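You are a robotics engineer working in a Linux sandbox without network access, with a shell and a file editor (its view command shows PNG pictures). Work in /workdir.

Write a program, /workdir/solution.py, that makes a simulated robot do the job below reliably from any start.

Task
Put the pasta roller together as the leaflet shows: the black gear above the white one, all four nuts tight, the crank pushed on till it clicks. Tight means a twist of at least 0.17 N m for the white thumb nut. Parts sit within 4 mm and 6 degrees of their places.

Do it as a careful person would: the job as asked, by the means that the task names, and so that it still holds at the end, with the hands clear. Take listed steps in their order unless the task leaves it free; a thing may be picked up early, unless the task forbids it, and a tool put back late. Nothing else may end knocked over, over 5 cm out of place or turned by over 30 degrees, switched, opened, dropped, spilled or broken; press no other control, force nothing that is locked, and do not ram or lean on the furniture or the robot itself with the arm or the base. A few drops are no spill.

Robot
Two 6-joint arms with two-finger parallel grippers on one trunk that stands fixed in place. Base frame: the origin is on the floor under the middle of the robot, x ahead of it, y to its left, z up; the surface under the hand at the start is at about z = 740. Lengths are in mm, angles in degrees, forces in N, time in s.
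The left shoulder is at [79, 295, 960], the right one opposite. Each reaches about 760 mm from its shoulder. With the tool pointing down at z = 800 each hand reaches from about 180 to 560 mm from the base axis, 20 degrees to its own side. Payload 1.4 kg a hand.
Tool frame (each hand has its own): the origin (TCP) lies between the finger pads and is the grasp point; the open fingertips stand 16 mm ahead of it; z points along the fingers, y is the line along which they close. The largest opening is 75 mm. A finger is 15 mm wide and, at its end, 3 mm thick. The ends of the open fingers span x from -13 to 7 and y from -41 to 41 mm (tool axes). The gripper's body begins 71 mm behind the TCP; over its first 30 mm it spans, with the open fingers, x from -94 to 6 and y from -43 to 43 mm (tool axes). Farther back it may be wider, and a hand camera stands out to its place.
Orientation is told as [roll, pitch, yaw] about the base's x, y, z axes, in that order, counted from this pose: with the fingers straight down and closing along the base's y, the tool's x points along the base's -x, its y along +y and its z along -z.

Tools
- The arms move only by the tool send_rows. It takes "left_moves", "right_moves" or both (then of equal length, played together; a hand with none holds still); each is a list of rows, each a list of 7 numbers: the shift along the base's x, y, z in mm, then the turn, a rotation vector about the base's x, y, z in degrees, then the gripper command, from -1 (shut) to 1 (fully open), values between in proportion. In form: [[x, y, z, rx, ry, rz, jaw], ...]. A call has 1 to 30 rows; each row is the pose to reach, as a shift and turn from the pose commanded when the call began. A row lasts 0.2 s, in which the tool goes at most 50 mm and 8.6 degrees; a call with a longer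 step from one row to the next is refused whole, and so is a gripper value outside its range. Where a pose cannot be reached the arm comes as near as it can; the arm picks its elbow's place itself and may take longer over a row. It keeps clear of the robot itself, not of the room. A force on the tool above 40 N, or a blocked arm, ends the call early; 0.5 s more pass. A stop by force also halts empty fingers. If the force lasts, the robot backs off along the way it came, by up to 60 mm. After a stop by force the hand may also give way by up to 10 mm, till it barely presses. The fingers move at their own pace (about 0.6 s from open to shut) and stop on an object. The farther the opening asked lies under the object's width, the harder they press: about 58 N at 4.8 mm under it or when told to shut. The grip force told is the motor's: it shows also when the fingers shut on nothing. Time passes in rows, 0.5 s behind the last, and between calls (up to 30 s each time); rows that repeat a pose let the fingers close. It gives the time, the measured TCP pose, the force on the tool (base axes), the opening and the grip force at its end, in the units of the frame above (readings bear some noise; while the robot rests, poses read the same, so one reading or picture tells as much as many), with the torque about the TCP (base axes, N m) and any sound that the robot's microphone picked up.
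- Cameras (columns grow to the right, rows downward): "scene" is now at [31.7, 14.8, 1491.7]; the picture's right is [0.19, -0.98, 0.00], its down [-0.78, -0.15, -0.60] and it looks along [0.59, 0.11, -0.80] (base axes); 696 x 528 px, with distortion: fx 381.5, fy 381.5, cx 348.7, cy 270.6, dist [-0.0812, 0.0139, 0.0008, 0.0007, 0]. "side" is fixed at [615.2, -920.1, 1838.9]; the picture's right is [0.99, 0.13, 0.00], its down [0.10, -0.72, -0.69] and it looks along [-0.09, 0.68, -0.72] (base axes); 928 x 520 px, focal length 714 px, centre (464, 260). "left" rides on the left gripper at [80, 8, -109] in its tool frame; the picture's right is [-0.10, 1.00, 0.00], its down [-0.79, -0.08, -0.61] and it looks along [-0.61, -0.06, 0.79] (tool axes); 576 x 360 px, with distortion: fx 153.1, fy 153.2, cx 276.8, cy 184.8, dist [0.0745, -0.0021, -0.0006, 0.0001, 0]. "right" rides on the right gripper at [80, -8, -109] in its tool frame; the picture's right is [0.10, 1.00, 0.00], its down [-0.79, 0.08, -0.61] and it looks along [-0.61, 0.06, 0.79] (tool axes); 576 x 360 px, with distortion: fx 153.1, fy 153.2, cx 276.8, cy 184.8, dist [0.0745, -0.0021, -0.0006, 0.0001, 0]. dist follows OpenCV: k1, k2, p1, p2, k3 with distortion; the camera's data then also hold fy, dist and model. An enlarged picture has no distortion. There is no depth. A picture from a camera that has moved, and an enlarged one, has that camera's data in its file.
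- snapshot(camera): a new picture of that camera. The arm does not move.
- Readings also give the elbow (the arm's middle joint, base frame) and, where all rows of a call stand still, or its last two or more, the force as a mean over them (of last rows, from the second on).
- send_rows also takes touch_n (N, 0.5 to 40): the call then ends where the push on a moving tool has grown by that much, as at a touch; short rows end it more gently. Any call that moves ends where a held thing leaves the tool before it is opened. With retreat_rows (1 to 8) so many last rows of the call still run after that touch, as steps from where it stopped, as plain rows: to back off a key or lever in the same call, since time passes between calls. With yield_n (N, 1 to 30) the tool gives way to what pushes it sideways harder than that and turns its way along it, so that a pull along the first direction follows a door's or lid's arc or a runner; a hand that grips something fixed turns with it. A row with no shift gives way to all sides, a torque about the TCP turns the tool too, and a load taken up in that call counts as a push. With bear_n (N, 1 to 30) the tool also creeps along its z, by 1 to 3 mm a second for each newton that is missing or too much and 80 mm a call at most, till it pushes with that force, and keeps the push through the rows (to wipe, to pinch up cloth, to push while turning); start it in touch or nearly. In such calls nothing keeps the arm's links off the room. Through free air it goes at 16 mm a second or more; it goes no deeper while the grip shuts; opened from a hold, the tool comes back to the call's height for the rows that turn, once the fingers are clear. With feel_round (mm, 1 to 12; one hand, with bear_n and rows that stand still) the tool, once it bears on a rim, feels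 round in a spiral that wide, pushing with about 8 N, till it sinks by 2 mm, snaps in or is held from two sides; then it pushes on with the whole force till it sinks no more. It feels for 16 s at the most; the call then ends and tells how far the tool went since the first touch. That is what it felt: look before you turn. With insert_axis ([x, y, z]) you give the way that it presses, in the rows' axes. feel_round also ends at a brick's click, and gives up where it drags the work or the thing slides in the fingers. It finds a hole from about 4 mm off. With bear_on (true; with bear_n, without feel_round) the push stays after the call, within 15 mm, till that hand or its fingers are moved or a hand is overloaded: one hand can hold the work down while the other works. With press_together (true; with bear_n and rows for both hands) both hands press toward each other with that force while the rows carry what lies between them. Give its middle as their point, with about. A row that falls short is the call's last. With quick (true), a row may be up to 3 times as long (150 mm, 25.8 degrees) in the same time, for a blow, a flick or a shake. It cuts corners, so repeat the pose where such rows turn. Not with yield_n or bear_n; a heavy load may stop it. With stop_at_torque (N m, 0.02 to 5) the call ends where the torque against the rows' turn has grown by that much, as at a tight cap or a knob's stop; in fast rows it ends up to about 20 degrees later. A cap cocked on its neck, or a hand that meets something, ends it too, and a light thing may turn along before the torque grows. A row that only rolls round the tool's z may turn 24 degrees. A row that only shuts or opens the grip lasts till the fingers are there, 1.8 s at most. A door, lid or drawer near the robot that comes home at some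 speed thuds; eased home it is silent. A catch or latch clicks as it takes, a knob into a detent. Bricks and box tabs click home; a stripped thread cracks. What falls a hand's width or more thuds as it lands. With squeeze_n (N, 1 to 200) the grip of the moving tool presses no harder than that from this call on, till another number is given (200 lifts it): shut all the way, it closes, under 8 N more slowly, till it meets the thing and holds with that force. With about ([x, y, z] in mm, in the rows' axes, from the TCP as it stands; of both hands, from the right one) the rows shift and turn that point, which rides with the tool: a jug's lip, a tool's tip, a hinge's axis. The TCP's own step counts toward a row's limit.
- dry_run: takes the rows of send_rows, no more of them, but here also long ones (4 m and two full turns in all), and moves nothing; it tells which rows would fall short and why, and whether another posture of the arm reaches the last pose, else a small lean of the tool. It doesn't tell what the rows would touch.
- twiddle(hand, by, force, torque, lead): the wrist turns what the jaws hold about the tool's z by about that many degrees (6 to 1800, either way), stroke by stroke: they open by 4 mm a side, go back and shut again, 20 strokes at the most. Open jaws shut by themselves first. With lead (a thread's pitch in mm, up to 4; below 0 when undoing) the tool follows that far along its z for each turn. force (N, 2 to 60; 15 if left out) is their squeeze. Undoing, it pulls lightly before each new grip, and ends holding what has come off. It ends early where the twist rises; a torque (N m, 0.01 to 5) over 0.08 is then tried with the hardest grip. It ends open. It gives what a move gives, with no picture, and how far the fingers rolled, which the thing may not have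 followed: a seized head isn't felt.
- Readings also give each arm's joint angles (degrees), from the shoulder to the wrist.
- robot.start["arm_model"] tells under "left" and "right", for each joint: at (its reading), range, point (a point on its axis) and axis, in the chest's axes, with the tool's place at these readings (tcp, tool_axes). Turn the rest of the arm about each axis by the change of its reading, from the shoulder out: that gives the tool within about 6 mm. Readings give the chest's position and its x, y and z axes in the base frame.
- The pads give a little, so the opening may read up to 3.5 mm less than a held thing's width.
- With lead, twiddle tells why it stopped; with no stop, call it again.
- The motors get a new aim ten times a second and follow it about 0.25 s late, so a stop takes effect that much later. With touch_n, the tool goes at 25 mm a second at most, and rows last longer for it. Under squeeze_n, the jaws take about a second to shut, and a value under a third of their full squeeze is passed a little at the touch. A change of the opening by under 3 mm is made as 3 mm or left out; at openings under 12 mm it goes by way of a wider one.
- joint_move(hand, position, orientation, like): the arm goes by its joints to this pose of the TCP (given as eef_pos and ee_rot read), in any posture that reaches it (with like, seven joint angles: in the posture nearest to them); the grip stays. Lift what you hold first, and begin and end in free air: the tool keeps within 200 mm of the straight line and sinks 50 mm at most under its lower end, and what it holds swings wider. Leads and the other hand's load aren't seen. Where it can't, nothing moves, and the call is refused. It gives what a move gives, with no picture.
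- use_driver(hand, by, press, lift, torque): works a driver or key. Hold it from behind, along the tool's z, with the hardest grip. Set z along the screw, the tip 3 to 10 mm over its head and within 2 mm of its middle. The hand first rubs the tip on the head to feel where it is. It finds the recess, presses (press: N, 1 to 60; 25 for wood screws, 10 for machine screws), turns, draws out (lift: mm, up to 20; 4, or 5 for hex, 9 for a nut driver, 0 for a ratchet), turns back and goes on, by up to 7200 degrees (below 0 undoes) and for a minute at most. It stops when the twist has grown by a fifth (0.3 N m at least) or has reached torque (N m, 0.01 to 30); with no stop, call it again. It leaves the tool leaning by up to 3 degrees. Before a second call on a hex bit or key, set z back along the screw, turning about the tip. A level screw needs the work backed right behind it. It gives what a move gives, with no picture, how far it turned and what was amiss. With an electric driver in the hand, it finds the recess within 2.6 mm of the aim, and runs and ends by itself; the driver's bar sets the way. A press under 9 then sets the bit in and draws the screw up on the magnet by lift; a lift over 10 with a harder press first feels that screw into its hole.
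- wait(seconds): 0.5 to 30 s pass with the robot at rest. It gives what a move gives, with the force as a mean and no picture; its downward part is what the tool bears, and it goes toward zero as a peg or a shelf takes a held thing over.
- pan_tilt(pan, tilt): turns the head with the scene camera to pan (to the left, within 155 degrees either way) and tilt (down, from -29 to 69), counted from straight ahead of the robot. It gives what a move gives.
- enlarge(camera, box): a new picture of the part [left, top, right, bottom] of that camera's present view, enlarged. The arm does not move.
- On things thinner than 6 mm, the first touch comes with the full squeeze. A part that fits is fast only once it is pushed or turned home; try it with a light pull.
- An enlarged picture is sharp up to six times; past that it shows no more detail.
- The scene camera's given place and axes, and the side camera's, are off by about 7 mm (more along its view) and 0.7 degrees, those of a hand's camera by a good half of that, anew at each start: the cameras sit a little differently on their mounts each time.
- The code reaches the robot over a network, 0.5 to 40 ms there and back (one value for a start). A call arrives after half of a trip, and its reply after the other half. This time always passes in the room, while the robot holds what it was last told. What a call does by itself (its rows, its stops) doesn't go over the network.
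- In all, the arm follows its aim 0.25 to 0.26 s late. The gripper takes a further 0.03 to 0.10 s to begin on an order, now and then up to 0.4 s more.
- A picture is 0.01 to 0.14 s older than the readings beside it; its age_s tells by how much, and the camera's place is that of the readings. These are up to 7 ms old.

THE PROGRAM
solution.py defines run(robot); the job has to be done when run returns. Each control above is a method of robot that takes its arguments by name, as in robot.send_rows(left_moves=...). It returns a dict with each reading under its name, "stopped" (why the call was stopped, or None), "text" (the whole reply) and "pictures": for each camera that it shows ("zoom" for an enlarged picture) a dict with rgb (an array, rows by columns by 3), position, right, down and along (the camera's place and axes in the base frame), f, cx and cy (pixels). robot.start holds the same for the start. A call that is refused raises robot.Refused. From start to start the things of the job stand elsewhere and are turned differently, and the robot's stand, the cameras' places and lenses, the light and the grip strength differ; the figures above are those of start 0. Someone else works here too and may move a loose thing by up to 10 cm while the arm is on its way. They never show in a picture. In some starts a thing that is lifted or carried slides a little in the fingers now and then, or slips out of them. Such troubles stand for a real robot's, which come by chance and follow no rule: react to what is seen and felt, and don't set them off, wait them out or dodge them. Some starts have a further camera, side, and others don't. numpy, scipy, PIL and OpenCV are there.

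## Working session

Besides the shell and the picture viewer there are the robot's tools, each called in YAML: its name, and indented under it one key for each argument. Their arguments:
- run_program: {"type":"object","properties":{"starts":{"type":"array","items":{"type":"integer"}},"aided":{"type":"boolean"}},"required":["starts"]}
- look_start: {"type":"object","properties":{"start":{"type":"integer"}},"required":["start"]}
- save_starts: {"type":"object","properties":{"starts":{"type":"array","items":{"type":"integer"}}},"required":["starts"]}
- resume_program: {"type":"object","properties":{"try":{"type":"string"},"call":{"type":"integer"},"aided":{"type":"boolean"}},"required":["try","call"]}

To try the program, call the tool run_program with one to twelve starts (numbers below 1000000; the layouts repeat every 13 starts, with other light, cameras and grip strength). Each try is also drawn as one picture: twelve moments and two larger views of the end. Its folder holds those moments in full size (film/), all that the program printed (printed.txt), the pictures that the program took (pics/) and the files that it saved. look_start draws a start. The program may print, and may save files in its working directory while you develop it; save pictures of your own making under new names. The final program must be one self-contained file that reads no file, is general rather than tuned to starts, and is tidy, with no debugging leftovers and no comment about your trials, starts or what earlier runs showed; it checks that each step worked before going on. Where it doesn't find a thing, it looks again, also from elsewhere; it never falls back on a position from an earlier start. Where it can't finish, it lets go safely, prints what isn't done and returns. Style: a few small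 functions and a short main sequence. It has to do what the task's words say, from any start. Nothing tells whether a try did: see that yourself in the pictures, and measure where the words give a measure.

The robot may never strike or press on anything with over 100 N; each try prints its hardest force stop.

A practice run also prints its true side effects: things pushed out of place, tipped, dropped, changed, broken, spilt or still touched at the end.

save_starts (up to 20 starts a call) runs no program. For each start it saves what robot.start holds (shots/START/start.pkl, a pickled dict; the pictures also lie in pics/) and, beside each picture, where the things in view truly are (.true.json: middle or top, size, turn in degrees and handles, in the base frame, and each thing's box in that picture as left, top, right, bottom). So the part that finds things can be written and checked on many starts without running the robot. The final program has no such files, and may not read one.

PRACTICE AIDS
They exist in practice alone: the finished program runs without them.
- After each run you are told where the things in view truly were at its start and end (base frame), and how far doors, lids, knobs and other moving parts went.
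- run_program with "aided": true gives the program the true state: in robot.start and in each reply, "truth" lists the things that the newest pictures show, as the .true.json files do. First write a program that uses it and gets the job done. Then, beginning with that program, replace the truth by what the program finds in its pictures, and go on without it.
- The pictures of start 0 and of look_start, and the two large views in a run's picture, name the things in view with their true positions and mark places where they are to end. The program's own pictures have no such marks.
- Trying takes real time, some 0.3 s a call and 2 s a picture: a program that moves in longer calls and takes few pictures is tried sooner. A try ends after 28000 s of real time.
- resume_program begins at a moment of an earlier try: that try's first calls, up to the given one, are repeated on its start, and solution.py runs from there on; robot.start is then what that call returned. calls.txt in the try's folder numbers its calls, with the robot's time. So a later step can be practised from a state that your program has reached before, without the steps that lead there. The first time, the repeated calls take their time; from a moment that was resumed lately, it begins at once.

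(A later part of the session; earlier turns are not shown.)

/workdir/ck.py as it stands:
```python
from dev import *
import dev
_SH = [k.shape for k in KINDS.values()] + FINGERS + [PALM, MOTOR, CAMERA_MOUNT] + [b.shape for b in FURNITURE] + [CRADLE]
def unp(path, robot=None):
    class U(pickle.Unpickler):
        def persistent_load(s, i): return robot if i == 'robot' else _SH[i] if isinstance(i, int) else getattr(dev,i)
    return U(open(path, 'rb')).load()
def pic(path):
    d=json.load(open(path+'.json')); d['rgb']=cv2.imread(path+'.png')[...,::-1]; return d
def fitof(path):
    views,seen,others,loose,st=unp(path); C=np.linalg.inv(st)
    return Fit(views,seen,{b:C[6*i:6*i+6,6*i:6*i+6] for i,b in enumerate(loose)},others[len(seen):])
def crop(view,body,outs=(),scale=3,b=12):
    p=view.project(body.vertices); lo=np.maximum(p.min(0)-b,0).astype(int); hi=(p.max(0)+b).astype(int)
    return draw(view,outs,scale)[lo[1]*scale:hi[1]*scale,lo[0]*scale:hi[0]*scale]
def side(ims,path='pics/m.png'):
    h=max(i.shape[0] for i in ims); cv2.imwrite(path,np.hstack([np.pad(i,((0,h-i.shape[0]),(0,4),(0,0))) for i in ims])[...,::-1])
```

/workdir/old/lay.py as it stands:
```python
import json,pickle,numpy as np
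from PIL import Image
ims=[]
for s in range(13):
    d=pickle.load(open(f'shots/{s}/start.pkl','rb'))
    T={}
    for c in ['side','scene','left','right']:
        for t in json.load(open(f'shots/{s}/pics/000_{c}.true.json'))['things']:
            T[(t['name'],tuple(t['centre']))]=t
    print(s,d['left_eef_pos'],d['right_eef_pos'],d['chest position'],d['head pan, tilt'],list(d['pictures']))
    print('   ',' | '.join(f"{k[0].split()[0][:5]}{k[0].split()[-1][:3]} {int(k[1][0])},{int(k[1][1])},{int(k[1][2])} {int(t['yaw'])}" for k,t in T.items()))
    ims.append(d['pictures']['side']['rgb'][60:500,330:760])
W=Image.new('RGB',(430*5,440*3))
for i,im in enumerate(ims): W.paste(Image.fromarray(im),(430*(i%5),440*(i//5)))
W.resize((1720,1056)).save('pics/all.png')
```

```bash
cd /workdir && cat t_plan.py mock.py src/zexp.py src/zdev.py ed.py build.py
```

```text
from lay import *
arms=[FA("left",1),FA("right",-1)]
for n in map(int,sys.argv[1:]):
    T=layout(n); F=[t for t in T if t.name=='frame'][0]; F.local=WORK_PLACE; print('start',n)
    for seat in SEATS:
        goals=[F.pose@pose(seat.place)@turned(tw) for tw in KINDS[seat.name].twins]; t=time.time()
        p=min((x for x in T if x.name==seat.name and not x.carrier),key=lambda x:x.middle[0])
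        for k in range(3):
            if m:=direct_move(arms,p,goals,T,F.pose[:3,:3]@seat.axes@(seat.depth*Z)): print(' ',seat.name,*show(m),'%.1fs'%(time.time()-t)); p.local=m.goal; p.put_on(F); break
            if m:=handier_move(arms,p,goals,T,F.pose[:3,:3]@seat.axes@(seat.depth*Z)): print('   stage',*show(m)); p.local=m.goal
            else:
                a=arms[int(p.middle[1]<0)]; tool,o=rake_pose(a,p); pull=rake_pull(a,p,o,T); p.local=pose(pull)@p.local; print('   rake',tilt_of(tool),length(pull),length((p.middle-a.shoulder[:3,3])[:2]),clearance([p],[t for t in T if t.name=='cradle']))
"""python mock.py LAYOUT [fail-rate]: runs the tidy program against an ideal robot, without vision."""
from lay import *
import dev,random,copy
n=int(sys.argv[1]); rate=float(sys.argv[2]) if len(sys.argv)>2 else 0; random.seed(n)
class R:
    class Refused(Exception): pass
    def __init__(s):
        s.start=pickle.load(open(f'shots/{n}/start.pkl','rb')); s.T={h:rd(s.start,h) for h in ('left','right')}; s.w={'left':75,'right':75}; s.t=0; s.n=0; s.k=0; s.pics=0
    def r(s,dt,stopped=None,text='',m=0):
        s.t+=dt; s.n+=1; d=dict(stopped=stopped,text=text,pictures={'scene':s.start['pictures']['scene'],'zoom':s.start['pictures']['left']})
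        for h,T in s.T.items():
            d.update({h+'_eef_pos':T[:3,3].tolist(),h+'_ee_rot':Rotation.from_matrix(T[:3,:3]@DOWN).as_euler('xyz',degrees=True).tolist(),h+'_grip_width':s.w[h],h+'_moment':[0,0,m],h+'_contact_force':[0,0,0]})
        return d
    def send_rows(s,**k):
        h='left' if 'left_moves' in k else 'right'; rows=np.array(k[h+'_moves']); assert len(rows)<=30 and abs(rows[:,6]).max()<=1
        P=[pose()]+[pose(r[:3],turn(r[3:6])) for r in rows]; f=3 if k.get('quick') else 1
        for a,b in zip(P,P[1:]): d=difference(a,b); assert length(d[:3])<=50*f and length(d[3:])<=8.6*f,d
        s.T[h]=pose(s.T[h][:3,3]+rows[-1,:3],P[-1][:3,:3]@s.T[h][:3,:3]); w=(rows[-1,6]+1)*37.5
        s.w[h]=w if w>0.01 else s.want
        s.k+='stop_at_torque' in k
        if 'stop_at_torque' in k and s.k%11==0: return s.r(3,'torque')
        return s.r(.2*len(rows)+.5,'random' if random.random()<rate else None,'heard: snap\n' if random.random()<.3 else '',0.5*(s.k%11==0 and s.k>0))
    def wait(s,seconds): return s.r(seconds)
    def joint_move(s,**k): return s.r(.7)
    def pan_tilt(s,**k): return s.r(1)
    def snapshot(s,**k): return s.r(0)
    def enlarge(s,**k): s.pics+=1; return s.r(0)
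r=R(); dev.log=lambda *a:0
dev.STIFFNESS*=1e4; dev.TRAIL*=1e-3; dev.PLAY*=0
def init(s,views,seen,loose,others=()):
    assert all(isinstance(v,View) for v in views); s.loose=list(loose); s.priors=[b.local for b in loose]; s.hessian=block_diag(*[np.linalg.inv(x) for x in loose.values()])+np.eye(6*len(loose)); s.outlines=[]
Fit.__init__=init; Fit.seek=lambda s,*a:s; Fit.refine=lambda s,*a:s; Fit.score=lambda s,*a:0.1 if random.random()<rate else .9
Bench.survey=lambda s:s.things.extend(layout(n))
Bench.review=lambda s,*a:None
_t=Job.take
def take(s,m): r.want=m.grip.width; _t(s,m)
Job.take=take
_i=Setback.__init__
Setback.__init__=lambda s,*a:(print('  SB',*a) if a[0]!='torque' else 0) or None
if hasattr(dev,'run'): dev.run(r)
else:
    job=Job(r)
    for k,st in enumerate(steps(job)): t=time.time(); st(); print(k,r.n,'%.0fs cpu %.0f;'%(r.t,time.time()-t),end=' ')
print('calls',r.n,'pics',r.pics,'time %.0f'%r.t)
_RNG = np.random.default_rng(int(_re.search(r'start(\d+)', _os.getcwd()).group(1)))
@_wrap(Job, 'assemble')
def _(old, s, seat):
    tilt = _CFG.get('drop', {}).get(str(_S['start']), {}).get(seat.name)
    _S['drop'] = None if tilt is None else (tilt, _RNG.random() < _CFG.get('late', 0.3))
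    old(s, seat)
@_wrap(Job, 'tighten')
def _(old, s, b):
    if not _CFG.get('loose'): old(s, b)
@_wrap(Arm, 'travel')
def _(old, s, goal, things):
    if not (s.held and s.held.name != 'frame' and _S.get('drop')): return old(s, goal, things)
    (tilt, late), _S['drop'] = _S['drop'], None
    if late:
        old(s, s.joints_at(pose([*_RNG.uniform(-15, 15, 2), _RNG.uniform(0, 15)]) @ s.tool_at(goal)), things)
    else:
        up = s.tool_at(raised(s.q, _RNG.uniform(20, 45))); s.glide(up, pace=20)
        ts = [up @ turned(tilt * sp) for sp in _RNG.permutation(spokes(Z, 8))]
        ts = [t for t in ts if reach_cost(s, t) < 30 and clearance(s.bodies(t), FURNITURE + [x for x in things if x is not s.held]) > 5]
        if tilt and ts: s.glide(ts[0])
    log('DROP', s.held.name, late, s.held.middle.round(), s.held.pose[2, :3])
    s.grip(s.width + 6); s.glide(s.tool_at(raised(s.q, 25))); s.grip(0)
    raise Setback('forced drop')
@_wrap(None, 'telling_matches')
def _(old, *a):
    r = old(*a); log('WAYUP', *['%.2f*%d' % (x.mean(), len(x)) for x in r if len(x)]); return r
def _topple(name, rest, lift, job):
    part = min((p for p in job.bench.all(name) if not p.carrier), key=lambda p: p.middle[0])
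    others = [t for t in job.things if t is not part]
    if length((part.middle - SHOULDERS[1])[:2]) > 480 and part.middle[1] > 0:
        m = best_move(job.arms, part, grips(part, KINDS[name].pinches, LEANS), [s.pose for s in free_stands(part, UPRIGHT, others)], job.things)
        job.take(m); job.put(m.arm, m.goal)
    m = best_move(job.arms, part, grips(part, KINDS[name].pinches), [pose(lift * Z) @ s.pose for s in free_stands(part, rest, others)], job.things)
    log('DROP topple', name, rest, bool(m))
    if m:
        with suppress(Setback):
            job.take(m); job.put(m.arm, m.goal)
        job.take_stock()
bx, by, bu, nx, nu, br, tb = (partial(_topple, *a) for a in [('block', (75, 0, 0), 4), ('block', (0, 75, 0), 4), ('block', (165, 0, 0), 4), ('nut', (82, 0, 0), 4), ('nut', (160, 0, 0), 4), ('bridge', (0, 72, 0), 9), ('feed table', (70, 0, 0), 4)])


# ================================================================ dev harness
import pickle as _pk, json as _js, os as _os, time as _tm, traceback as _tb, re as _re
np.set_printoptions(precision=2, suppress=True, linewidth=220)
_F = open('log.txt', 'w'); _S = dict(calls=0, t=0, n=0, truth=None)
_os.makedirs('v', exist_ok=True)
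def log(*a): print('%d %.0fs' % (_S['calls'], _S['t']), *a, file=_F, flush=True)
class _Robot:
    def __init__(s, r): s._r = r; s.start = r.start; s.Refused = r.Refused
    def __getattr__(s, n):
        f = getattr(s._r, n)
        def g(**k):
            try: r = f(**k)
            except s._r.Refused as e:
                log('REFUSED', n, str(e)[:300]); raise
            assert _S['calls'] < _CFG.get('cap', 1000), 'cap'
            _S['calls'] += 1; _S['t'] = r.get('time_s', _S['t'])
            if k.get('camera') == 'scene': _pk.dump(list(r['pictures'].values())[0], open('v/scene%04d.pic' % _S['calls'], 'wb'))
            if r.get('truth'): _S['truth'] = r['truth']
            extra = [l for l in r['text'].split('\n') if l.strip() and not _re.match(r'(left|right)(_| joints allow)|time_s|chest|head pan|stops so far', l)]
            if extra and n not in ('enlarge', 'snapshot'): log('TEXT', n, ' | '.join(extra)[:400])
            return r
        return g
_SH = [k.shape for k in KINDS.values()] + FINGERS + [PALM, MOTOR, CAMERA_MOUNT] + [b.shape for b in FURNITURE] + [CRADLE]
class _P(_pk.Pickler):
    def persistent_id(s, o):
        if isinstance(o, _Robot): return 'robot'
        if isinstance(o, Shape) and o in _SH: return _SH.index(o)
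        if isinstance(o, type) and globals().get(o.__name__) is o and o.__name__ in ('Job', 'Arm', 'Bench', 'Body', 'View', 'Grip', 'Move', 'Shape', 'Berth', 'Seat'): return o.__name__
def _load(path, robot):
    class U(_pk.Unpickler):
        def persistent_load(s, i): return robot if i == 'robot' else _SH[i] if isinstance(i, int) else globals()[i]
    return U(open(path, 'rb')).load()
def _wrap(cls, name):
    def deco(f):
        old = getattr(cls, name) if cls else globals()[name]
        new = lambda *a, **k: f(old, *a, **k)
        setattr(cls, name, new) if cls else globals().__setitem__(name, new)
    return deco
def _draw(fit):
    v = fit.views[0]
    if not hasattr(v, '_im'):
        _S['n'] += 1; v._n = _S['calls']; v._im = v.image.astype(np.uint8)
    for o in fit.outlines:
        for p, k in zip(o.pixels(), o.match(1.0)[1]):
            cv2.circle(v._im, tuple(np.round(p * 16).astype(int)), 6, (0, 255, 0) if k > 0.4 else (255, 0, 255), -1, cv2.LINE_AA, 4)
    cv2.imwrite('v/%d.jpg' % v._n, v._im[..., ::-1])
@_wrap(Fit, 'seek')
def _(old, s, *a):
    cam = s.views[0].camera.name
    if cam != 'scene' and _CFG.get('fits'):
        _P(open('v/%d_%s.pkl' % (_S['calls'], s.seen[0].name.split(' ')[-1]), 'wb')).dump((s.views, s.seen, s.others, s.loose, s.stiffness))
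    t = _tm.process_time(); r = old(s, *a)
    if cam != 'scene':
        _draw(s); log('  fit', cam, s.seen[0].name, 'f%.0f score %.2f/%.2f' % (s.views[0].f, s.score(s.seen[0]), s.score()), *[difference(p, b.local) for p, b in zip(s.priors, s.loose)], 'cpu %.1f' % (_tm.process_time() - t))
    return r
@_wrap(Arm, 'play')
def _(old, s, stops, *a, **k):
    q0 = s.q; r = old(s, stops, *a, **k); T = s.tool_at(stops[-1])
    log('  go', s.name[0], len(stops), T[:3, 3].round(0), 'err', (s.tool.pose - T)[:3, 3].round(1), 'dq', s.q - stops[-1], 'sd', s.sides.round(0), 'w', s.width, 'F', np.round(s.reply[s.name + '_contact_force']), 'M', s.reply[s.name + '_moment'][2])
    _MOV.append((s.name, q0, np.array(stops), s.q, s.sides, s.aim, s.held and s.held.name, k.get('push', a[0] if a else None), s.read, np.r_[s.reply[s.name + '_contact_force'], s.reply[s.name + '_moment']]))
    return r
@_wrap(Job, 'tighten')
def _(old, s, b):
    if 'nuts' not in _CFG or [x.place for x in SEATS].index(b.seat.place) % 4 == _S['start'] % 4: old(s, b)
@_wrap(Bench, 'candidate')
def _(old, s, *a):
    r = old(s, *a); r[1].sc = r[0]; return r
def park(job):
    job.withdraw()
    job.robot.wait(seconds=2); job.bench.area(job.frame.middle, 150)
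@_wrap(Arm, 'grip')
def _(old, s, w, **k):
    old(s, w, **k); log('  grip', s.name[0], round(w, 1), s.width, s.reply[s.name + '_finger_force'])
@_wrap(Job, 'take')
def _(old, s, m):
    part = m.part
    log(' plan', part.name, part.middle.round(0), m and (m.arm.name, m.grip.width, m.grip.tool[:3, 3], m.grip.tool[:3, 2], 'q', m.arm.joints_at(part.pose @ m.grip.tool).round(), 'to', m.goal[:3, 3].round(0), m.arm.joints_at(m.goal @ m.grip.tool).round()), 'cost %.0f' % m.cost, 'cpu %.0f' % _tm.process_time())
    old(s, m)
@_wrap(Bench, 'find')
def _(old, s, name, *a, **k):
    r = old(s, name, *a, **k); log(' found', name, *[np.r_[b.middle, turn_of(b.pose), 100 * b.sc].round(0) for b in r]); return r
@_wrap(Setback, '__init__')
def _(old, s, *a):
    log('SETBACK', *a); Exception.__init__(s, *a)
_MOV = []
def steps(job):
    return [partial(job.persist, job.get_bearings), partial(job.persist, job.fetch_frame), *[partial(job.assemble, seat) for seat in SEATS], partial(park, job)]
def run(robot):
    global _CFG
    _CFG = _js.loads(_CONFIG); robot = _Robot(robot); first = 0
    start = _re.search(r'start(\d+)', _os.getcwd()).group(1)
    _S['start'] = int(start)
    if 'from' in _CFG:
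        run_no, first = _CFG['from'].get(start) if isinstance(_CFG['from'], dict) else _CFG['from']
        job, _S['calls'] = _load('/workdir/runs/%03d_start%s/ck%d.pkl' % (run_no, start, first), robot)
    else:
        job = Job(robot)
    try:
        for k in _CFG.get('steps', {}).get(start) or range(first, min(len(steps(job)), _CFG.get('to', 99))):
            log('STEP', k)
            try:
                globals()[k](job) if isinstance(k, str) else steps(job)[k]()
            except Setback:
                if not _CFG.get('skip'): raise
                for a in job.arms: job.clear_hand(a)
            if not isinstance(k, str):
                _P(open('ck%d.pkl' % (k + 1), 'wb')).dump((job, _S['calls'])); log('CK', k + 1)
    except Exception:
        log(_tb.format_exc()); print(_tb.format_exc()[-300:])
    finally:
        _pk.dump(_MOV, open('mov.pkl', 'wb'))
@_wrap(Job, 'insert')
def _(old, s, b):
    _S['b'] = b; old(s, b)
def _gap(s, w='GAP'):
    b = _S.get('b')
    if b and (s is None or s.held is b.part):
        log('    ' + w, b.gap() + (w != 'GAP') * b.seat.depth * Z, turn_of(b.part.pose @ inverse(b.goal.pose)) @ b.outward(np.eye(3)))
@_wrap(Arm, 'play')
def _(old, s, *a, **k):
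    old(s, *a, **k); _gap(s)
@_wrap(Job, 'look')
def _(old, s, arm, *a, **k):
    r = old(s, arm, *a, **k); _gap(arm); return r
def sub(f,*pairs):
    p='/workdir/src/'+f; s=open(p).read()
    for a,b in zip(pairs[::2],pairs[1::2]):
        assert s.count(a)==1,(f,s.count(a),a)
        s=s.replace(a,b)
    open(p,'w').write(s)
def fn(f,name,new):
    """replace a def (function or method) by name"""
    import re
    p='/workdir/src/'+f; s=open(p).read()
    m=list(re.finditer(r'^( *)def '+name+r'\(',s,re.M)); assert len(m)==1,(name,len(m)); m=m[0]
    n=len(m.group(1)); e=re.compile(r'\n\n+ {0,%d}\S'%n).search(s,m.end()); end=e.start() if e else len(s.rstrip('\n'))
    open(p,'w').write(s[:m.start()]+new.strip('\n')+s[end:] if new else s[:m.start()].rstrip('\n')+s[end:])
import sys,glob,os
src=''.join(open(f).read() for f in sorted(glob.glob('/workdir/src/[a-y]_*.py')))
if len(sys.argv)>1:
    src+='\n_CONFIG=%r\n'%sys.argv[1]+open('/workdir/src/zdev.py').read()
    if os.path.exists('/workdir/src/zexp.py'): src+=open('/workdir/src/zexp.py').read()
compile(src,'s','exec'); open('/workdir/solution.py','w').write(src); print(src.count('\n'),'lines')
```

```bash
cd /workdir && cat lay.py dev.py; (python t_plan.py 0 1 2 3 4 5 6 > /tmp/p1.txt 2>&1 & python t_plan.py 7 8 9 10 11 12 > /tmp/p2.txt 2>&1; wait); grep -E "start|stage|rake|feed|bridge|Error|Trace" /tmp/p1.txt /tmp/p2.txt -h | cut -c1-220
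```

```text
from ck import *
class FA(Arm):
    def __init__(s,name,side): s.name=name; s.side=side; s.shoulder=pose((60,300*side,960)); s.errors=np.zeros(24)
def _mats():
    job,_=unp('/workdir/runs/012_start0/ck1.pkl'); out=[]
    for m in job.bench.all('mat'):
        ref=job.bench.all('white roller' if m.middle[1]>0 else 'tray')[0]
        P=ref.pose
        if ref.name=='tray' and P[1,0]>0: P=P@turned(180*Z)
        out.append((ref.name,'mat',inverse(P)@m.pose))
        if ref.name=='tray': out.append(('tray','crank',inverse(P)@job.bench.all('crank')[0].pose))
    return out
_M=_mats()
def layout(n):
    T=start_truth(n)
    for ref,name,loc in _M: T.append(Body(KINDS[name].shape,[t for t in T if t.name==ref][0].pose@loc,name=name))
    mat=max((t for t in T if t.name=='mat'),key=lambda m:m.middle[1])
    T+=[Body(CRADLE,inverse(mat.pose)@r.pose,mat,'cradle') for r in T if 'roller' in r.name]
    return T
def show(m): return m and (m.arm.name,m.grip.width,m.grip.tool[:3,3].round(),m.grip.tool[:3,2],m.arm.joints_at(m.part.pose@m.grip.tool).round(),m.goal[:3,3].round(),m.arm.joints_at(m.goal@m.grip.tool).round())
import pickle,glob,time,json,os,sys
for f in sorted(glob.glob('/workdir/src/[a-y]_*.py')): exec(compile(open(f).read(),f,'exec'))
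from mont import montage
np.set_printoptions(precision=2,suppress=True,linewidth=170)
def rd(r,h): return pose(r[h+'_eef_pos'], Rotation.from_euler('xyz',r[h+'_ee_rot'],degrees=True).as_matrix()@DOWN)
def load(n,s='*'): return pickle.load(open(glob.glob(f'/workdir/runs/{n:03d}_start{s}/log.pkl')[0],'rb'))
def draw(view,outs,scale=1):
    im=cv2.resize(view.image.astype(np.uint8),None,fx=scale,fy=scale,interpolation=cv2.INTER_CUBIC)
    for o in outs:
        if o.view is not view or not len(o.points): continue
        o.search(4); g,w=o.match(1.0)
        for p,k in zip(o.pixels(),w):
            cv2.circle(im,tuple(np.round(((p+0.5)*scale-0.5)*16).astype(int)),int(10*max(1,scale*.8)),(0,255,0) if k>0.4 else (255,0,255),-1,cv2.LINE_AA,4)
    return im
def truth_bodies(things):
    out=[]
    for t in things:
        n=t['name']; c=np.array(t['centre']); y=t['yaw']
        k=[k for k,w in (('frame','frame'),('tray','tray'),('feed table','feed'),('block','block'),('white roller','white-g'),('black roller','black-g'),('bridge','bridge'),('nut','nut'),('crank','crank')) if w in n][0]
        if 'roller' in k: T=pose(c,turn((y-90)*Z))@pose([5 if k[0]=='w' else -4,0,0])
        else: T=pose([c[0],c[1],t['foot_top_z'][0]],turn(y*Z))
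        out.append(Body(KINDS[k].shape,T,name=k))
    return out
def start_truth(s):
    T={}
    for f in glob.glob(f'/workdir/shots/{s%13}/pics/*.true.json'):
        for t in json.load(open(f))['things']: T[(t['name'],tuple(t['centre']))]=t
    return truth_bodies(T.values())
start 0
   stage right 46 [21. -1. 25.] [-0.1   0.1  -0.99] [  10.   74.   35.   63.    5. -102.] [302. -92. 740.] [ 26.  33. 117.  28.   8. -57.]
   stage left 50 [25.  0. 66.] [-0.1   0.1  -0.99] [ 11.  64.  47.  63.   5. -99.] [310. 500. 740.] [34. 40. 93. 53.  6. -4.]
  feed table left 50 [-25.   0.  66.] [-0.  0. -1.] [ 38.  26. 114.  40.   0.  -8.] [395.  85. 754.] [-35.  38.  92.  51.   0. -55.] 1.9s
   stage left 50 [25.  0. 66.] [-0.37  0.41 -0.83] [14. 72. 33. 45. 16. 68.] [614. 486. 748.] [ 25.  59.  58.  36. -21.   7.]
  feed table left 50 [25.  0. 66.] [-0.41  0.   -0.91] [17. 62. 48. 46.  6. 14.] [275.  85. 754.] [-37.   8. 136.  22. -19. -50.] 10.3s
   stage right 23 [ 0.  0. 22.] [ 0.  0. -1.] [ 2. 47. 89. 45. -0. -4.] [302. -92. 740.] [ 36.  35. 112.  33.  -0. -36.]
   stage left 18 [-1.  0. 19.] [ 0.1   0.   -0.99] [  0.  64.  55.  55.   0. -88.] [320. 400. 740.] [ 11.  22. 137.  16.   2. -71.]
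  bridge left 18 [  0. -20.  18.] [ 0.  0. -1.] [ 26.  24. 134.  22.  -0.  94.] [335. 165. 855.] [-24.  17. 110.  53.  -0.  24.] 1.8s
   rake 38.00000000000001 104.99999999999999 503.29489342120894 15.749774713671087
  bridge left 18 [ 0. 20. 18.] [ 0.  0. -1.] [  3.  65.  54.  61.  -0. -91.] [335.   5. 855.] [-45.  36.  82.  62.  -0.  45.] 1.7s
   stage right 23.5 [ 0.  0. 22.] [ 0.  0. -1.] [ 1. 62. 59. 59. -0. -3.] [302. -92. 740.] [ 36.  35. 113.  32.  -0. -36.]
   stage right 23.5 [ 0. -0. 22.] [-0.  0. -1.] [  5.  52.  79.  49.  -0. -97.] [302. -92. 740.] [ 33.  29. 124.  28.  -0. -93.]
start 1
   stage right 46 [ 1. -1. 25.] [-0.1   0.1  -0.99] [  14.   73.   39.   62.    5. -101.] [302. -92. 740.] [ 29.  31. 120.  26.   8. -60.]
  feed table left 50 [ 0.  0. 66.] [-0.67  0.   -0.74] [12. 69. 38. 62. 41. 74.] [395.  85. 754.] [-22.  27. 115.  20. -38. -61.] 0.5s
   stage left 50 [25.  0. 66.] [-0.37  0.41 -0.83] [15. 71. 35. 43. 15. 66.] [613. 490. 748.] [ 23.  55.  66.  28. -14.  20.]
  feed table left 50 [25.  0. 66.] [-0.5   0.   -0.87] [16. 58. 59. 37. 14. 26.] [275.  85. 754.] [-34.   6. 139.  17. -24. -52.] 10.3s
  bridge left 18 [ 0. 20. 18.] [ 0.  0. -1.] [  3.  72.  40.  68.  -0. -93.] [335. 165. 855.] [-24.  17. 110.  53.  -0.  24.] 0.1s
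   rake 38.00000000000001 100.0 503.0159043211258 20
  bridge left 18 [ 0. 20. 18.] [ 0.  0. -1.] [  4.  64.  55.  61.  -0. -94.] [335.   5. 855.] [-45.  36.  82.  62.  -0.  45.] 1.7s
   stage right 23.5 [ 0. -0. 22.] [-0.  0. -1.] [  23.   57.   70.   54.   -0. -109.] [302. -92. 740.] [ 33.  29. 124.  28.  -0. -93.]
   stage right 23.5 [ 0. -0. 22.] [-0.  0. -1.] [  15.   53.   77.   50.   -0. -101.] [302. -92. 740.] [ 33.  29. 124.  28.  -0. -93.]
start 2
   stage right 46 [ 0. -1. 25.] [-0.    0.1  -0.99] [  14.   73.   36.   65.   -1. -104.] [302. -92. 740.] [ 36.  36. 111.  33.   6.  -7.]
  feed table left 50 [25.  0. 66.] [-0.5   0.   -0.87] [11. 65. 43. 65. 29. 75.] [395.  85. 754.] [-23.  26. 111.  30. -27. -63.] 0.6s
   stage left 50 [27. -1. 69.] [-0.48  0.31 -0.82] [10. 71. 33. 50. 24. 67.] [606. 435. 748.] [ 20.  51.  72.  29. -21.  -7.]
  feed table left 50 [25.  0. 66.] [-0.31  0.   -0.95] [14. 62. 47. 52. -0. -1.] [275.  85. 754.] [-40.  10. 132.  26. -14. -49.] 9.7s
  bridge left 18 [ 0. 20. 18.] [ 0.  0. -1.] [  1.  66.  51.  63.  -0. -93.] [335. 165. 855.] [-24.  17. 110.  53.  -0.  24.] 0.2s
   rake 34.00000000000001 85.0 504.1308167175995 20
  bridge left 18 [ 0. 20. 18.] [ 0.  0. -1.] [  1.  65.  54.  61.  -0. -93.] [335.   5. 855.] [-45.  36.  82.  62.  -0.  45.] 1.7s
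   stage right 23.5 [ 0.  0. 22.] [-0. -0. -1.] [30. 60. 63. 57. -0. 90.] [302. -92. 740.] [ 33.  29. 124.  28.   0. -93.]
   stage right 23.5 [ 0. -0. 22.] [-0.  0. -1.] [  13.   52.   79.   50.   -0. -103.] [302. -92. 740.] [ 33.  29. 124.  28.  -0. -93.]
start 3
   stage right 46 [21. -1. 25.] [-0.1   0.1  -0.99] [  12.   75.   34.   64.    5. -102.] [302. -92. 740.] [ 26.  33. 117.  28.   8. -57.]
  feed table left 50 [25.  0. 66.] [-0.41  0.   -0.91] [10. 67. 38. 68. 23. 73.] [395.  85. 754.] [-26.  28. 107.  34. -21. -62.] 0.5s
   stage left 50 [25.  0. 66.] [-0.28  0.41 -0.87] [12. 68. 41. 42.  8. 66.] [615. 433. 748.] [ 19.  57.  62.  36. -17.  20.]
  feed table left 50 [25.  0. 66.] [-0.41  0.   -0.91] [11. 60. 53. 46. 11. 26.] [275.  85. 754.] [-37.   8. 136.  22. -19. -50.] 10.5s
   stage right 23 [ 0.  0. 22.] [ 0.  0. -1.] [ 4. 47. 89. 45. -0. -4.] [302. -92. 740.] [ 36.  35. 112.  33.  -0. -36.]
  bridge left 18 [ 0. 20. 18.] [ 0.  0. -1.] [ -2.  66.  51.  62.  -0. -94.] [335. 165. 855.] [-24.  17. 110.  53.  -0.  24.] 0.2s
   rake 34.00000000000001 85.00000000000003 503.54403118196853 20
  bridge left 18 [ 0. 20. 18.] [ 0.  0. -1.] [ -2.  64.  55.  61.  -0. -94.] [335.   5. 855.] [-45.  36.  82.  62.  -0.  45.] 1.7s
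   stage right 23.5 [ 0.  0. 22.] [ 0.  0. -1.] [ 3. 62. 59. 59. -0. -3.] [302. -92. 740.] [ 36.  35. 113.  32.  -0. -36.]
   stage right 23.5 [ 0. -0. 22.] [-0.  0. -1.] [  15.   55.   73.   52.   -0. -105.] [302. -92. 740.] [ 33.  29. 124.  28.  -0. -93.]
start 4
   stage right 46 [ 0. -1. 25.] [-0.    0.1  -0.99] [  15.   69.   44.   61.   -2. -106.] [302. -92. 740.] [ 36.  36. 111.  33.   6.  -7.]
  feed table left 50 [ 0.  0. 66.] [-0.67  0.   -0.74] [11. 70. 37. 63. 41. 74.] [395.  85. 754.] [-22.  27. 115.  20. -38. -61.] 0.5s
   stage left 50 [25.  0. 66.] [-0.37  0.41 -0.83] [13. 72. 34. 44. 15. 66.] [618. 476. 748.] [ 22.  55.  66.  28. -14.  21.]
  feed table left 50 [25.  0. 66.] [-0.5   0.   -0.87] [14. 58. 58. 37. 14. 26.] [275.  85. 754.] [-34.   6. 139.  17. -24. -52.] 10.5s
   stage right 23 [ 0.  0. 22.] [ 0.  0. -1.] [ 12.  45.  92.  43.  -0. -13.] [302. -92. 740.] [ 36.  35. 112.  33.  -0. -36.]
  bridge left 18 [  0. -27.  18.] [ 0.  0. -1.] [ -3.  73.  37.  70.  -0. -88.] [335. 165. 855.] [-21.  26.  98.  56.  -0.  21.] 0.1s
   rake 38.00000000000001 104.99999999999997 500.8508596037231 15.400418419162207
  bridge left 18 [ 0. 20. 18.] [ 0.  0. -1.] [  2.  64.  56.  60.  -0. -93.] [335.   5. 855.] [-45.  36.  82.  62.  -0.  45.] 1.7s
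   stage right 23.5 [ 0.  0. 22.] [ 0.  0. -1.] [ 10.  59.  66.  56.  -0. -11.] [302. -92. 740.] [ 36.  35. 113.  32.  -0. -36.]
   stage right 23.5 [ 0.  0. 22.] [ 0.  0. -1.] [ 2. 57. 69. 54. -0. -3.] [302. -92. 740.] [ 36.  35. 113.  32.  -0. -36.]
start 5
   stage right 46 [21. -1. 25.] [-0.1   0.1  -0.99] [ 10.  73.  38.  62.   5. -99.] [302. -92. 740.] [ 26.  33. 117.  28.   8. -57.]
  feed table left 50 [ 0.  0. 66.] [-0.67  0.   -0.74] [11. 70. 36. 63. 41. 73.] [395.  85. 754.] [-22.  27. 115.  20. -38. -61.] 0.4s
   stage left 50 [25.  0. 66.] [-0.46  0.41 -0.79] [12. 69. 40. 38. 20. 64.] [621. 474. 748.] [ 21.  51.  75.  17. -12.  19.]
  feed table left 50 [25.  0. 66.] [-0.5   0.   -0.87] [14. 58. 57. 38. 14. 26.] [275.  85. 754.] [-34.   6. 139.  17. -24. -52.] 10.3s
  bridge left 18 [ 0. 20. 18.] [ 0.  0. -1.] [  2.  72.  39.  68.  -0. -94.] [335. 165. 855.] [-24.  17. 110.  53.  -0.  24.] 0.1s
   rake 38.00000000000001 100.0 503.94100884976694 18.744666952995118
  bridge left 18 [ 0. 20. 18.] [ 0.  0. -1.] [  2.  65.  55.  61.  -0. -94.] [335.   5. 855.] [-45.  36.  82.  62.  -0.  45.] 1.6s
   stage right 23.5 [ 0. -0. 22.] [-0.  0. -1.] [  21.   57.   68.   55.   -0. -109.] [302. -92. 740.] [ 33.  29. 124.  28.  -0. -93.]
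   stage right 23.5 [ 0. -0. 22.] [-0.  0. -1.] [  13.   53.   76.   51.   -0. -101.] [302. -92. 740.] [ 33.  29. 124.  28.  -0. -93.]
start 6
   stage right 46 [ 0. -1. 25.] [-0.    0.1  -0.99] [  14.   73.   36.   65.   -1. -104.] [302. -92. 740.] [ 36.  36. 111.  33.   6.  -7.]
  feed table left 50 [ 0.  0. 66.] [-0.5   0.   -0.87] [13. 66. 40. 67. 29. 77.] [395.  85. 754.] [-27.  28. 108.  29. -26. -60.] 0.5s
   stage left 50 [25.  0. 66.] [-0.37  0.41 -0.83] [12. 63. 50. 37. 17. 70.] [599. 434. 748.] [ 21.  56.  64.  38. -26.  -4.]
  feed table left 50 [25.  0. 66.] [-0.31  0.   -0.95] [14. 60. 52. 50.  1.  3.] [275.  85. 754.] [-40.  10. 132.  26. -14. -49.] 8.7s
  bridge left 18 [  0. -20.  18.] [ 0.  0. -1.] [ 6. 68. 48. 64. -0. 86.] [335. 165. 855.] [-24.  17. 110.  53.  -0.  24.] 0.2s
   rake 34.00000000000001 90.0 500.72299607446126 20
  bridge left 18 [  0. -20.  18.] [ 0.  0. -1.] [ 6. 65. 55. 61. -0. 86.] [335.   5. 855.] [-45.  36.  82.  62.  -0.  45.] 1.6s
   stage right 23.5 [ 0.  0. 22.] [-0. -0. -1.] [30. 60. 63. 57. -0. 90.] [302. -92. 740.] [ 33.  29. 124.  28.   0. -93.]
   stage right 23.5 [ 0. -0. 22.] [-0.  0. -1.] [  13.   52.   79.   50.   -0. -103.] [302. -92. 740.] [ 33.  29. 124.  28.  -0. -93.]
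start 7
   stage right 46 [ 0. -1. 25.] [-0.    0.1  -0.99] [  14.   70.   42.   62.   -1. -102.] [302. -92. 740.] [ 36.  36. 111.  33.   6.  -7.]
  feed table left 50 [-25.   0.  66.] [-0.74  0.   -0.67] [11. 69. 40. 65. 48. 82.] [395.  85. 754.] [-24.  28. 116.  12. -43. -57.] 0.3s
   stage left 50 [25.  0. 66.] [-0.28  0.41 -0.87] [15. 68. 41. 44. 12. 74.] [600. 480. 748.] [ 25.  60.  56.  42. -20.  12.]
  feed table left 50 [25.  0. 66.] [-0.41  0.   -0.91] [17. 58. 57. 42.  8. 18.] [275.  85. 754.] [-37.   8. 136.  22. -19. -50.] 9.2s
  bridge left 18 [  0. -26.  18.] [ 0.   -0.1  -0.99] [ 8. 74. 37. 69. -6. 88.] [335. 165. 855.] [-24.  21. 106.  59.  -2.  23.] 0.1s
   rake 38.00000000000001 100.00000000000004 503.73386587388677 20
  bridge left 18 [  0. -20.  18.] [ 0.  0. -1.] [ 7. 65. 53. 61. -0. 89.] [335.   5. 855.] [-45.  36.  82.  62.  -0.  45.] 1.7s
   stage right 23.5 [ 0. -0. 22.] [-0.  0. -1.] [  20.   54.   74.   52.   -0. -108.] [302. -92. 740.] [ 33.  29. 124.  28.  -0. -93.]
   stage right 23.5 [ 0.  0. 22.] [ 0.  0. -1.] [ 16.  64.  56.  61.  -0. -14.] [302. -92. 740.] [ 36.  35. 113.  32.  -0. -36.]
start 8
   stage right 46 [-19.  -1.  25.] [-0.1   0.1  -0.99] [  14.   74.   36.   63.    4. -104.] [302. -92. 740.] [ 44.  39. 107.  43.  -0.  46.]
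  feed table left 50 [ 0.  0. 66.] [-0.67  0.   -0.74] [12. 69. 38. 62. 41. 74.] [395.  85. 754.] [-22.  27. 115.  20. -38. -61.] 0.4s
   stage left 50 [25.  0. 66.] [-0.37  0.41 -0.83] [15. 71. 35. 43. 15. 66.] [613. 490. 748.] [ 23.  55.  66.  28. -14.  20.]
  feed table left 50 [25.  0. 66.] [-0.5   0.   -0.87] [16. 58. 59. 37. 14. 26.] [275.  85. 754.] [-34.   6. 139.  17. -24. -52.] 10.2s
  bridge left 18 [ 0. 20. 18.] [ 0.  0. -1.] [  3.  72.  40.  68.  -0. -93.] [335. 165. 855.] [-24.  17. 110.  53.  -0.  24.] 0.2s
   rake 38.00000000000001 100.0 503.0159043211258 20
  bridge left 18 [ 0. 20. 18.] [ 0.  0. -1.] [  4.  64.  55.  61.  -0. -94.] [335.   5. 855.] [-45.  36.  82.  62.  -0.  45.] 1.7s
   stage right 23.5 [ 0.  0. 22.] [-0. -0. -1.] [30. 60. 62. 57. -0. 90.] [302. -92. 740.] [ 33.  29. 124.  28.   0. -93.]
   stage right 23.5 [ 0. -0. 22.] [-0.  0. -1.] [  13.   52.   78.   50.   -0. -103.] [302. -92. 740.] [ 33.  29. 124.  28.  -0. -93.]
start 9
   stage right 46 [ 0. -1. 25.] [-0.    0.1  -0.99] [  15.   70.   43.   61.   -2. -105.] [302. -92. 740.] [ 36.  36. 111.  33.   6.  -7.]
  feed table left 50 [ 0.  0. 66.] [-0.59  0.   -0.81] [14. 68. 38. 64. 35. 73.] [395.  85. 754.] [-25.  27. 112.  25. -32. -61.] 0.5s
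   stage left 50 [25.  0. 66.] [-0.37  0.41 -0.83] [15. 68. 41. 41. 15. 66.] [608. 488. 748.] [ 23.  54.  69.  27. -14.  20.]
  feed table left 50 [25.  0. 66.] [-0.41  0.   -0.91] [16. 63. 47. 49. 11. 26.] [275.  85. 754.] [-37.   8. 136.  22. -19. -50.] 9.7s
   stage right 23 [ 0.  0. 22.] [ 0.  0. -1.] [ 12.  45.  92.  43.  -0. -12.] [302. -92. 740.] [ 36.  35. 112.  33.  -0. -36.]
  bridge left 18 [ 0. 20. 18.] [ 0.  0. -1.] [  3.  70.  44.  66.  -0. -93.] [335. 165. 855.] [-24.  17. 110.  53.  -0.  24.] 0.2s
   rake 38.00000000000001 95.0 503.7955934702089 20
  bridge left 18 [ 0. 20. 18.] [ 0.  0. -1.] [  3.  65.  54.  61.  -0. -93.] [335.   5. 855.] [-45.  36.  82.  62.  -0.  45.] 1.7s
   stage right 23.5 [ 0.  0. 22.] [ 0.  0. -1.] [ 10.  59.  65.  56.  -0. -10.] [302. -92. 740.] [ 36.  35. 113.  32.  -0. -36.]
   stage right 23.5 [ 0.  0. 22.] [ 0.  0. -1.] [ 2. 57. 69. 54. -0. -2.] [302. -92. 740.] [ 36.  35. 113.  32.  -0. -36.]
start 10
   stage right 46 [ 1. -1. 25.] [-0.1   0.1  -0.99] [  13.   69.   46.   58.    4. -109.] [302. -92. 740.] [ 52.  32. 120.  34.  -7.  97.]
  feed table left 50 [25.  0. 66.] [-0.5   0.   -0.87] [13. 66. 40. 68. 30. 79.] [395.  85. 754.] [-23.  26. 111.  30. -27. -63.] 0.5s
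   stage left 50 [25.  0. 66.] [-0.37  0.41 -0.83] [15. 65. 47. 38. 16. 69.] [598. 488. 748.] [ 25.  55.  66.  32. -21.   7.]
  feed table left 50 [25.  0. 66.] [-0.41  0.   -0.91] [18. 57. 58. 42.  6. 14.] [275.  85. 754.] [-37.   8. 136.  22. -19. -50.] 7.6s
   stage right 23 [ 0.  0. 22.] [ 0.  0. -1.] [  4.  42.  97.  41.  -0. -10.] [302. -92. 740.] [ 36.  35. 112.  33.  -0. -36.]
  bridge left 18 [ 0. 20. 18.] [ 0.  0. -1.] [  3.  69.  46.  65.  -0. -90.] [335. 165. 855.] [-24.  17. 110.  53.  -0.  24.] 0.2s
   rake 34.00000000000001 89.99999999999999 504.34529067506776 20
  bridge left 18 [  0. -20.  18.] [ 0.  0. -1.] [ 8. 66. 52. 62. -0. 85.] [335.   5. 855.] [-45.  36.  82.  62.  -0.  45.] 1.8s
   stage right 23.5 [ 0.  0. 22.] [ 0.  0. -1.] [ 3. 56. 71. 53. -0. -9.] [302. -92. 740.] [ 36.  35. 113.  32.  -0. -36.]
   stage right 23.5 [ 0.  0. 22.] [ 0.  0. -1.] [ 11.  59.  64.  57.  -0. -17.] [302. -92. 740.] [ 36.  35. 113.  32.  -0. -36.]
start 11
   stage right 46 [21. -1. 25.] [-0.1   0.1  -0.99] [  10.   72.   40.   61.    5. -100.] [302. -92. 740.] [ 26.  33. 117.  28.   8. -57.]
  feed table left 50 [25.  0. 66.] [-0.5   0.   -0.87] [13. 68. 37. 67. 29. 74.] [395.  85. 754.] [-23.  26. 111.  30. -27. -63.] 0.5s
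   stage left 50 [25.  0. 66.] [-0.37  0.41 -0.83] [15. 68. 42. 40. 14. 65.] [608. 487. 748.] [ 24.  54.  69.  27. -15.  19.]
  feed table left 50 [25.  0. 66.] [-0.41  0.   -0.91] [16. 63. 48. 48. 11. 25.] [275.  85. 754.] [-37.   8. 136.  22. -19. -50.] 9.8s
  bridge left 18 [ 0. 20. 18.] [ 0.  0. -1.] [  3.  69.  46.  65.  -0. -94.] [335. 165. 855.] [-24.  17. 110.  53.  -0.  24.] 0.2s
   rake 34.0 94.99999999999999 501.89104285716246 20
  bridge left 18 [ 0. 20. 18.] [ 0.  0. -1.] [  3.  64.  56.  60.  -0. -94.] [335.   5. 855.] [-45.  36.  82.  62.  -0.  45.] 1.8s
   stage right 23.5 [ 0.  0. 22.] [-0. -0. -1.] [31. 61. 60. 58. -0. 90.] [302. -92. 740.] [ 33.  29. 124.  28.   0. -93.]
   stage right 23.5 [ 0. -0. 22.] [-0.  0. -1.] [  13.   53.   76.   51.   -0. -102.] [302. -92. 740.] [ 33.  29. 124.  28.  -0. -93.]
start 12
   stage right 2 [54. -3. 23.] [ 0.    0.41 -0.91] [ 13.  64.  55.  38.  -6. -13.] [302. -92. 740.] [ 29.  25. 131.   4.  12.  28.]
   stage left 50 [25.  0. 66.] [-0.21  0.1  -0.97] [   9.   68.   39.   65.   11. -100.] [310. 500. 740.] [34. 46. 85. 61.  7. -4.]
  feed table left 50 [-25.   0.  66.] [-0.  0. -1.] [ 38.  26. 114.  40.   0.  -8.] [395.  85. 754.] [-35.  38.  92.  51.   0. -55.] 2.0s
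   stage left 50 [25.  0. 66.] [-0.35  0.5  -0.79] [15. 69. 42. 33. 13. 66.] [629. 488. 748.] [ 24.  58.  63.  26. -19.  21.]
  feed table left 50 [25.  0. 66.] [-0.5   0.   -0.87] [15. 63. 48. 42. 15. 28.] [275.  85. 754.] [-34.   6. 139.  17. -24. -52.] 10.1s
   stage right 23 [ 0.  0. 22.] [ 0.  0. -1.] [ 3. 47. 88. 45. -0. -4.] [302. -92. 740.] [ 36.  35. 112.  33.  -0. -36.]
   stage left 18 [-1.  0. 19.] [ 0.1   0.   -0.99] [  1.  68.  47.  59.   0. -90.] [320. 400. 740.] [ 30.  28. 127.  31.   0.  90.]
  bridge left 18 [  0. -20.  18.] [ 0.  0. -1.] [ 16.  25. 132.  23.  -0. -76.] [335. 165. 855.] [-24.  17. 110.  53.  -0.  24.] 2.4s
   rake 42.00000000000001 99.99999999999997 520.5447429092286 19.921872095380905
  bridge left 18 [ 0. 20. 18.] [ 0.  0. -1.] [  3.  71.  41.  67.  -0. -92.] [335.   5. 855.] [-45.  36.  82.  62.  -0.  45.] 1.7s
   stage right 23.5 [ 0.  0. 22.] [ 0.  0. -1.] [ 2. 63. 58. 60. -0. -3.] [302. -92. 740.] [ 36.  35. 113.  32.  -0. -36.]
   stage right 23.5 [ 0. -0. 22.] [-0.  0. -1.] [  5.  52.  78.  50.  -0. -96.] [302. -92. 740.] [ 33.  29. 124.  28.  -0. -93.]
```

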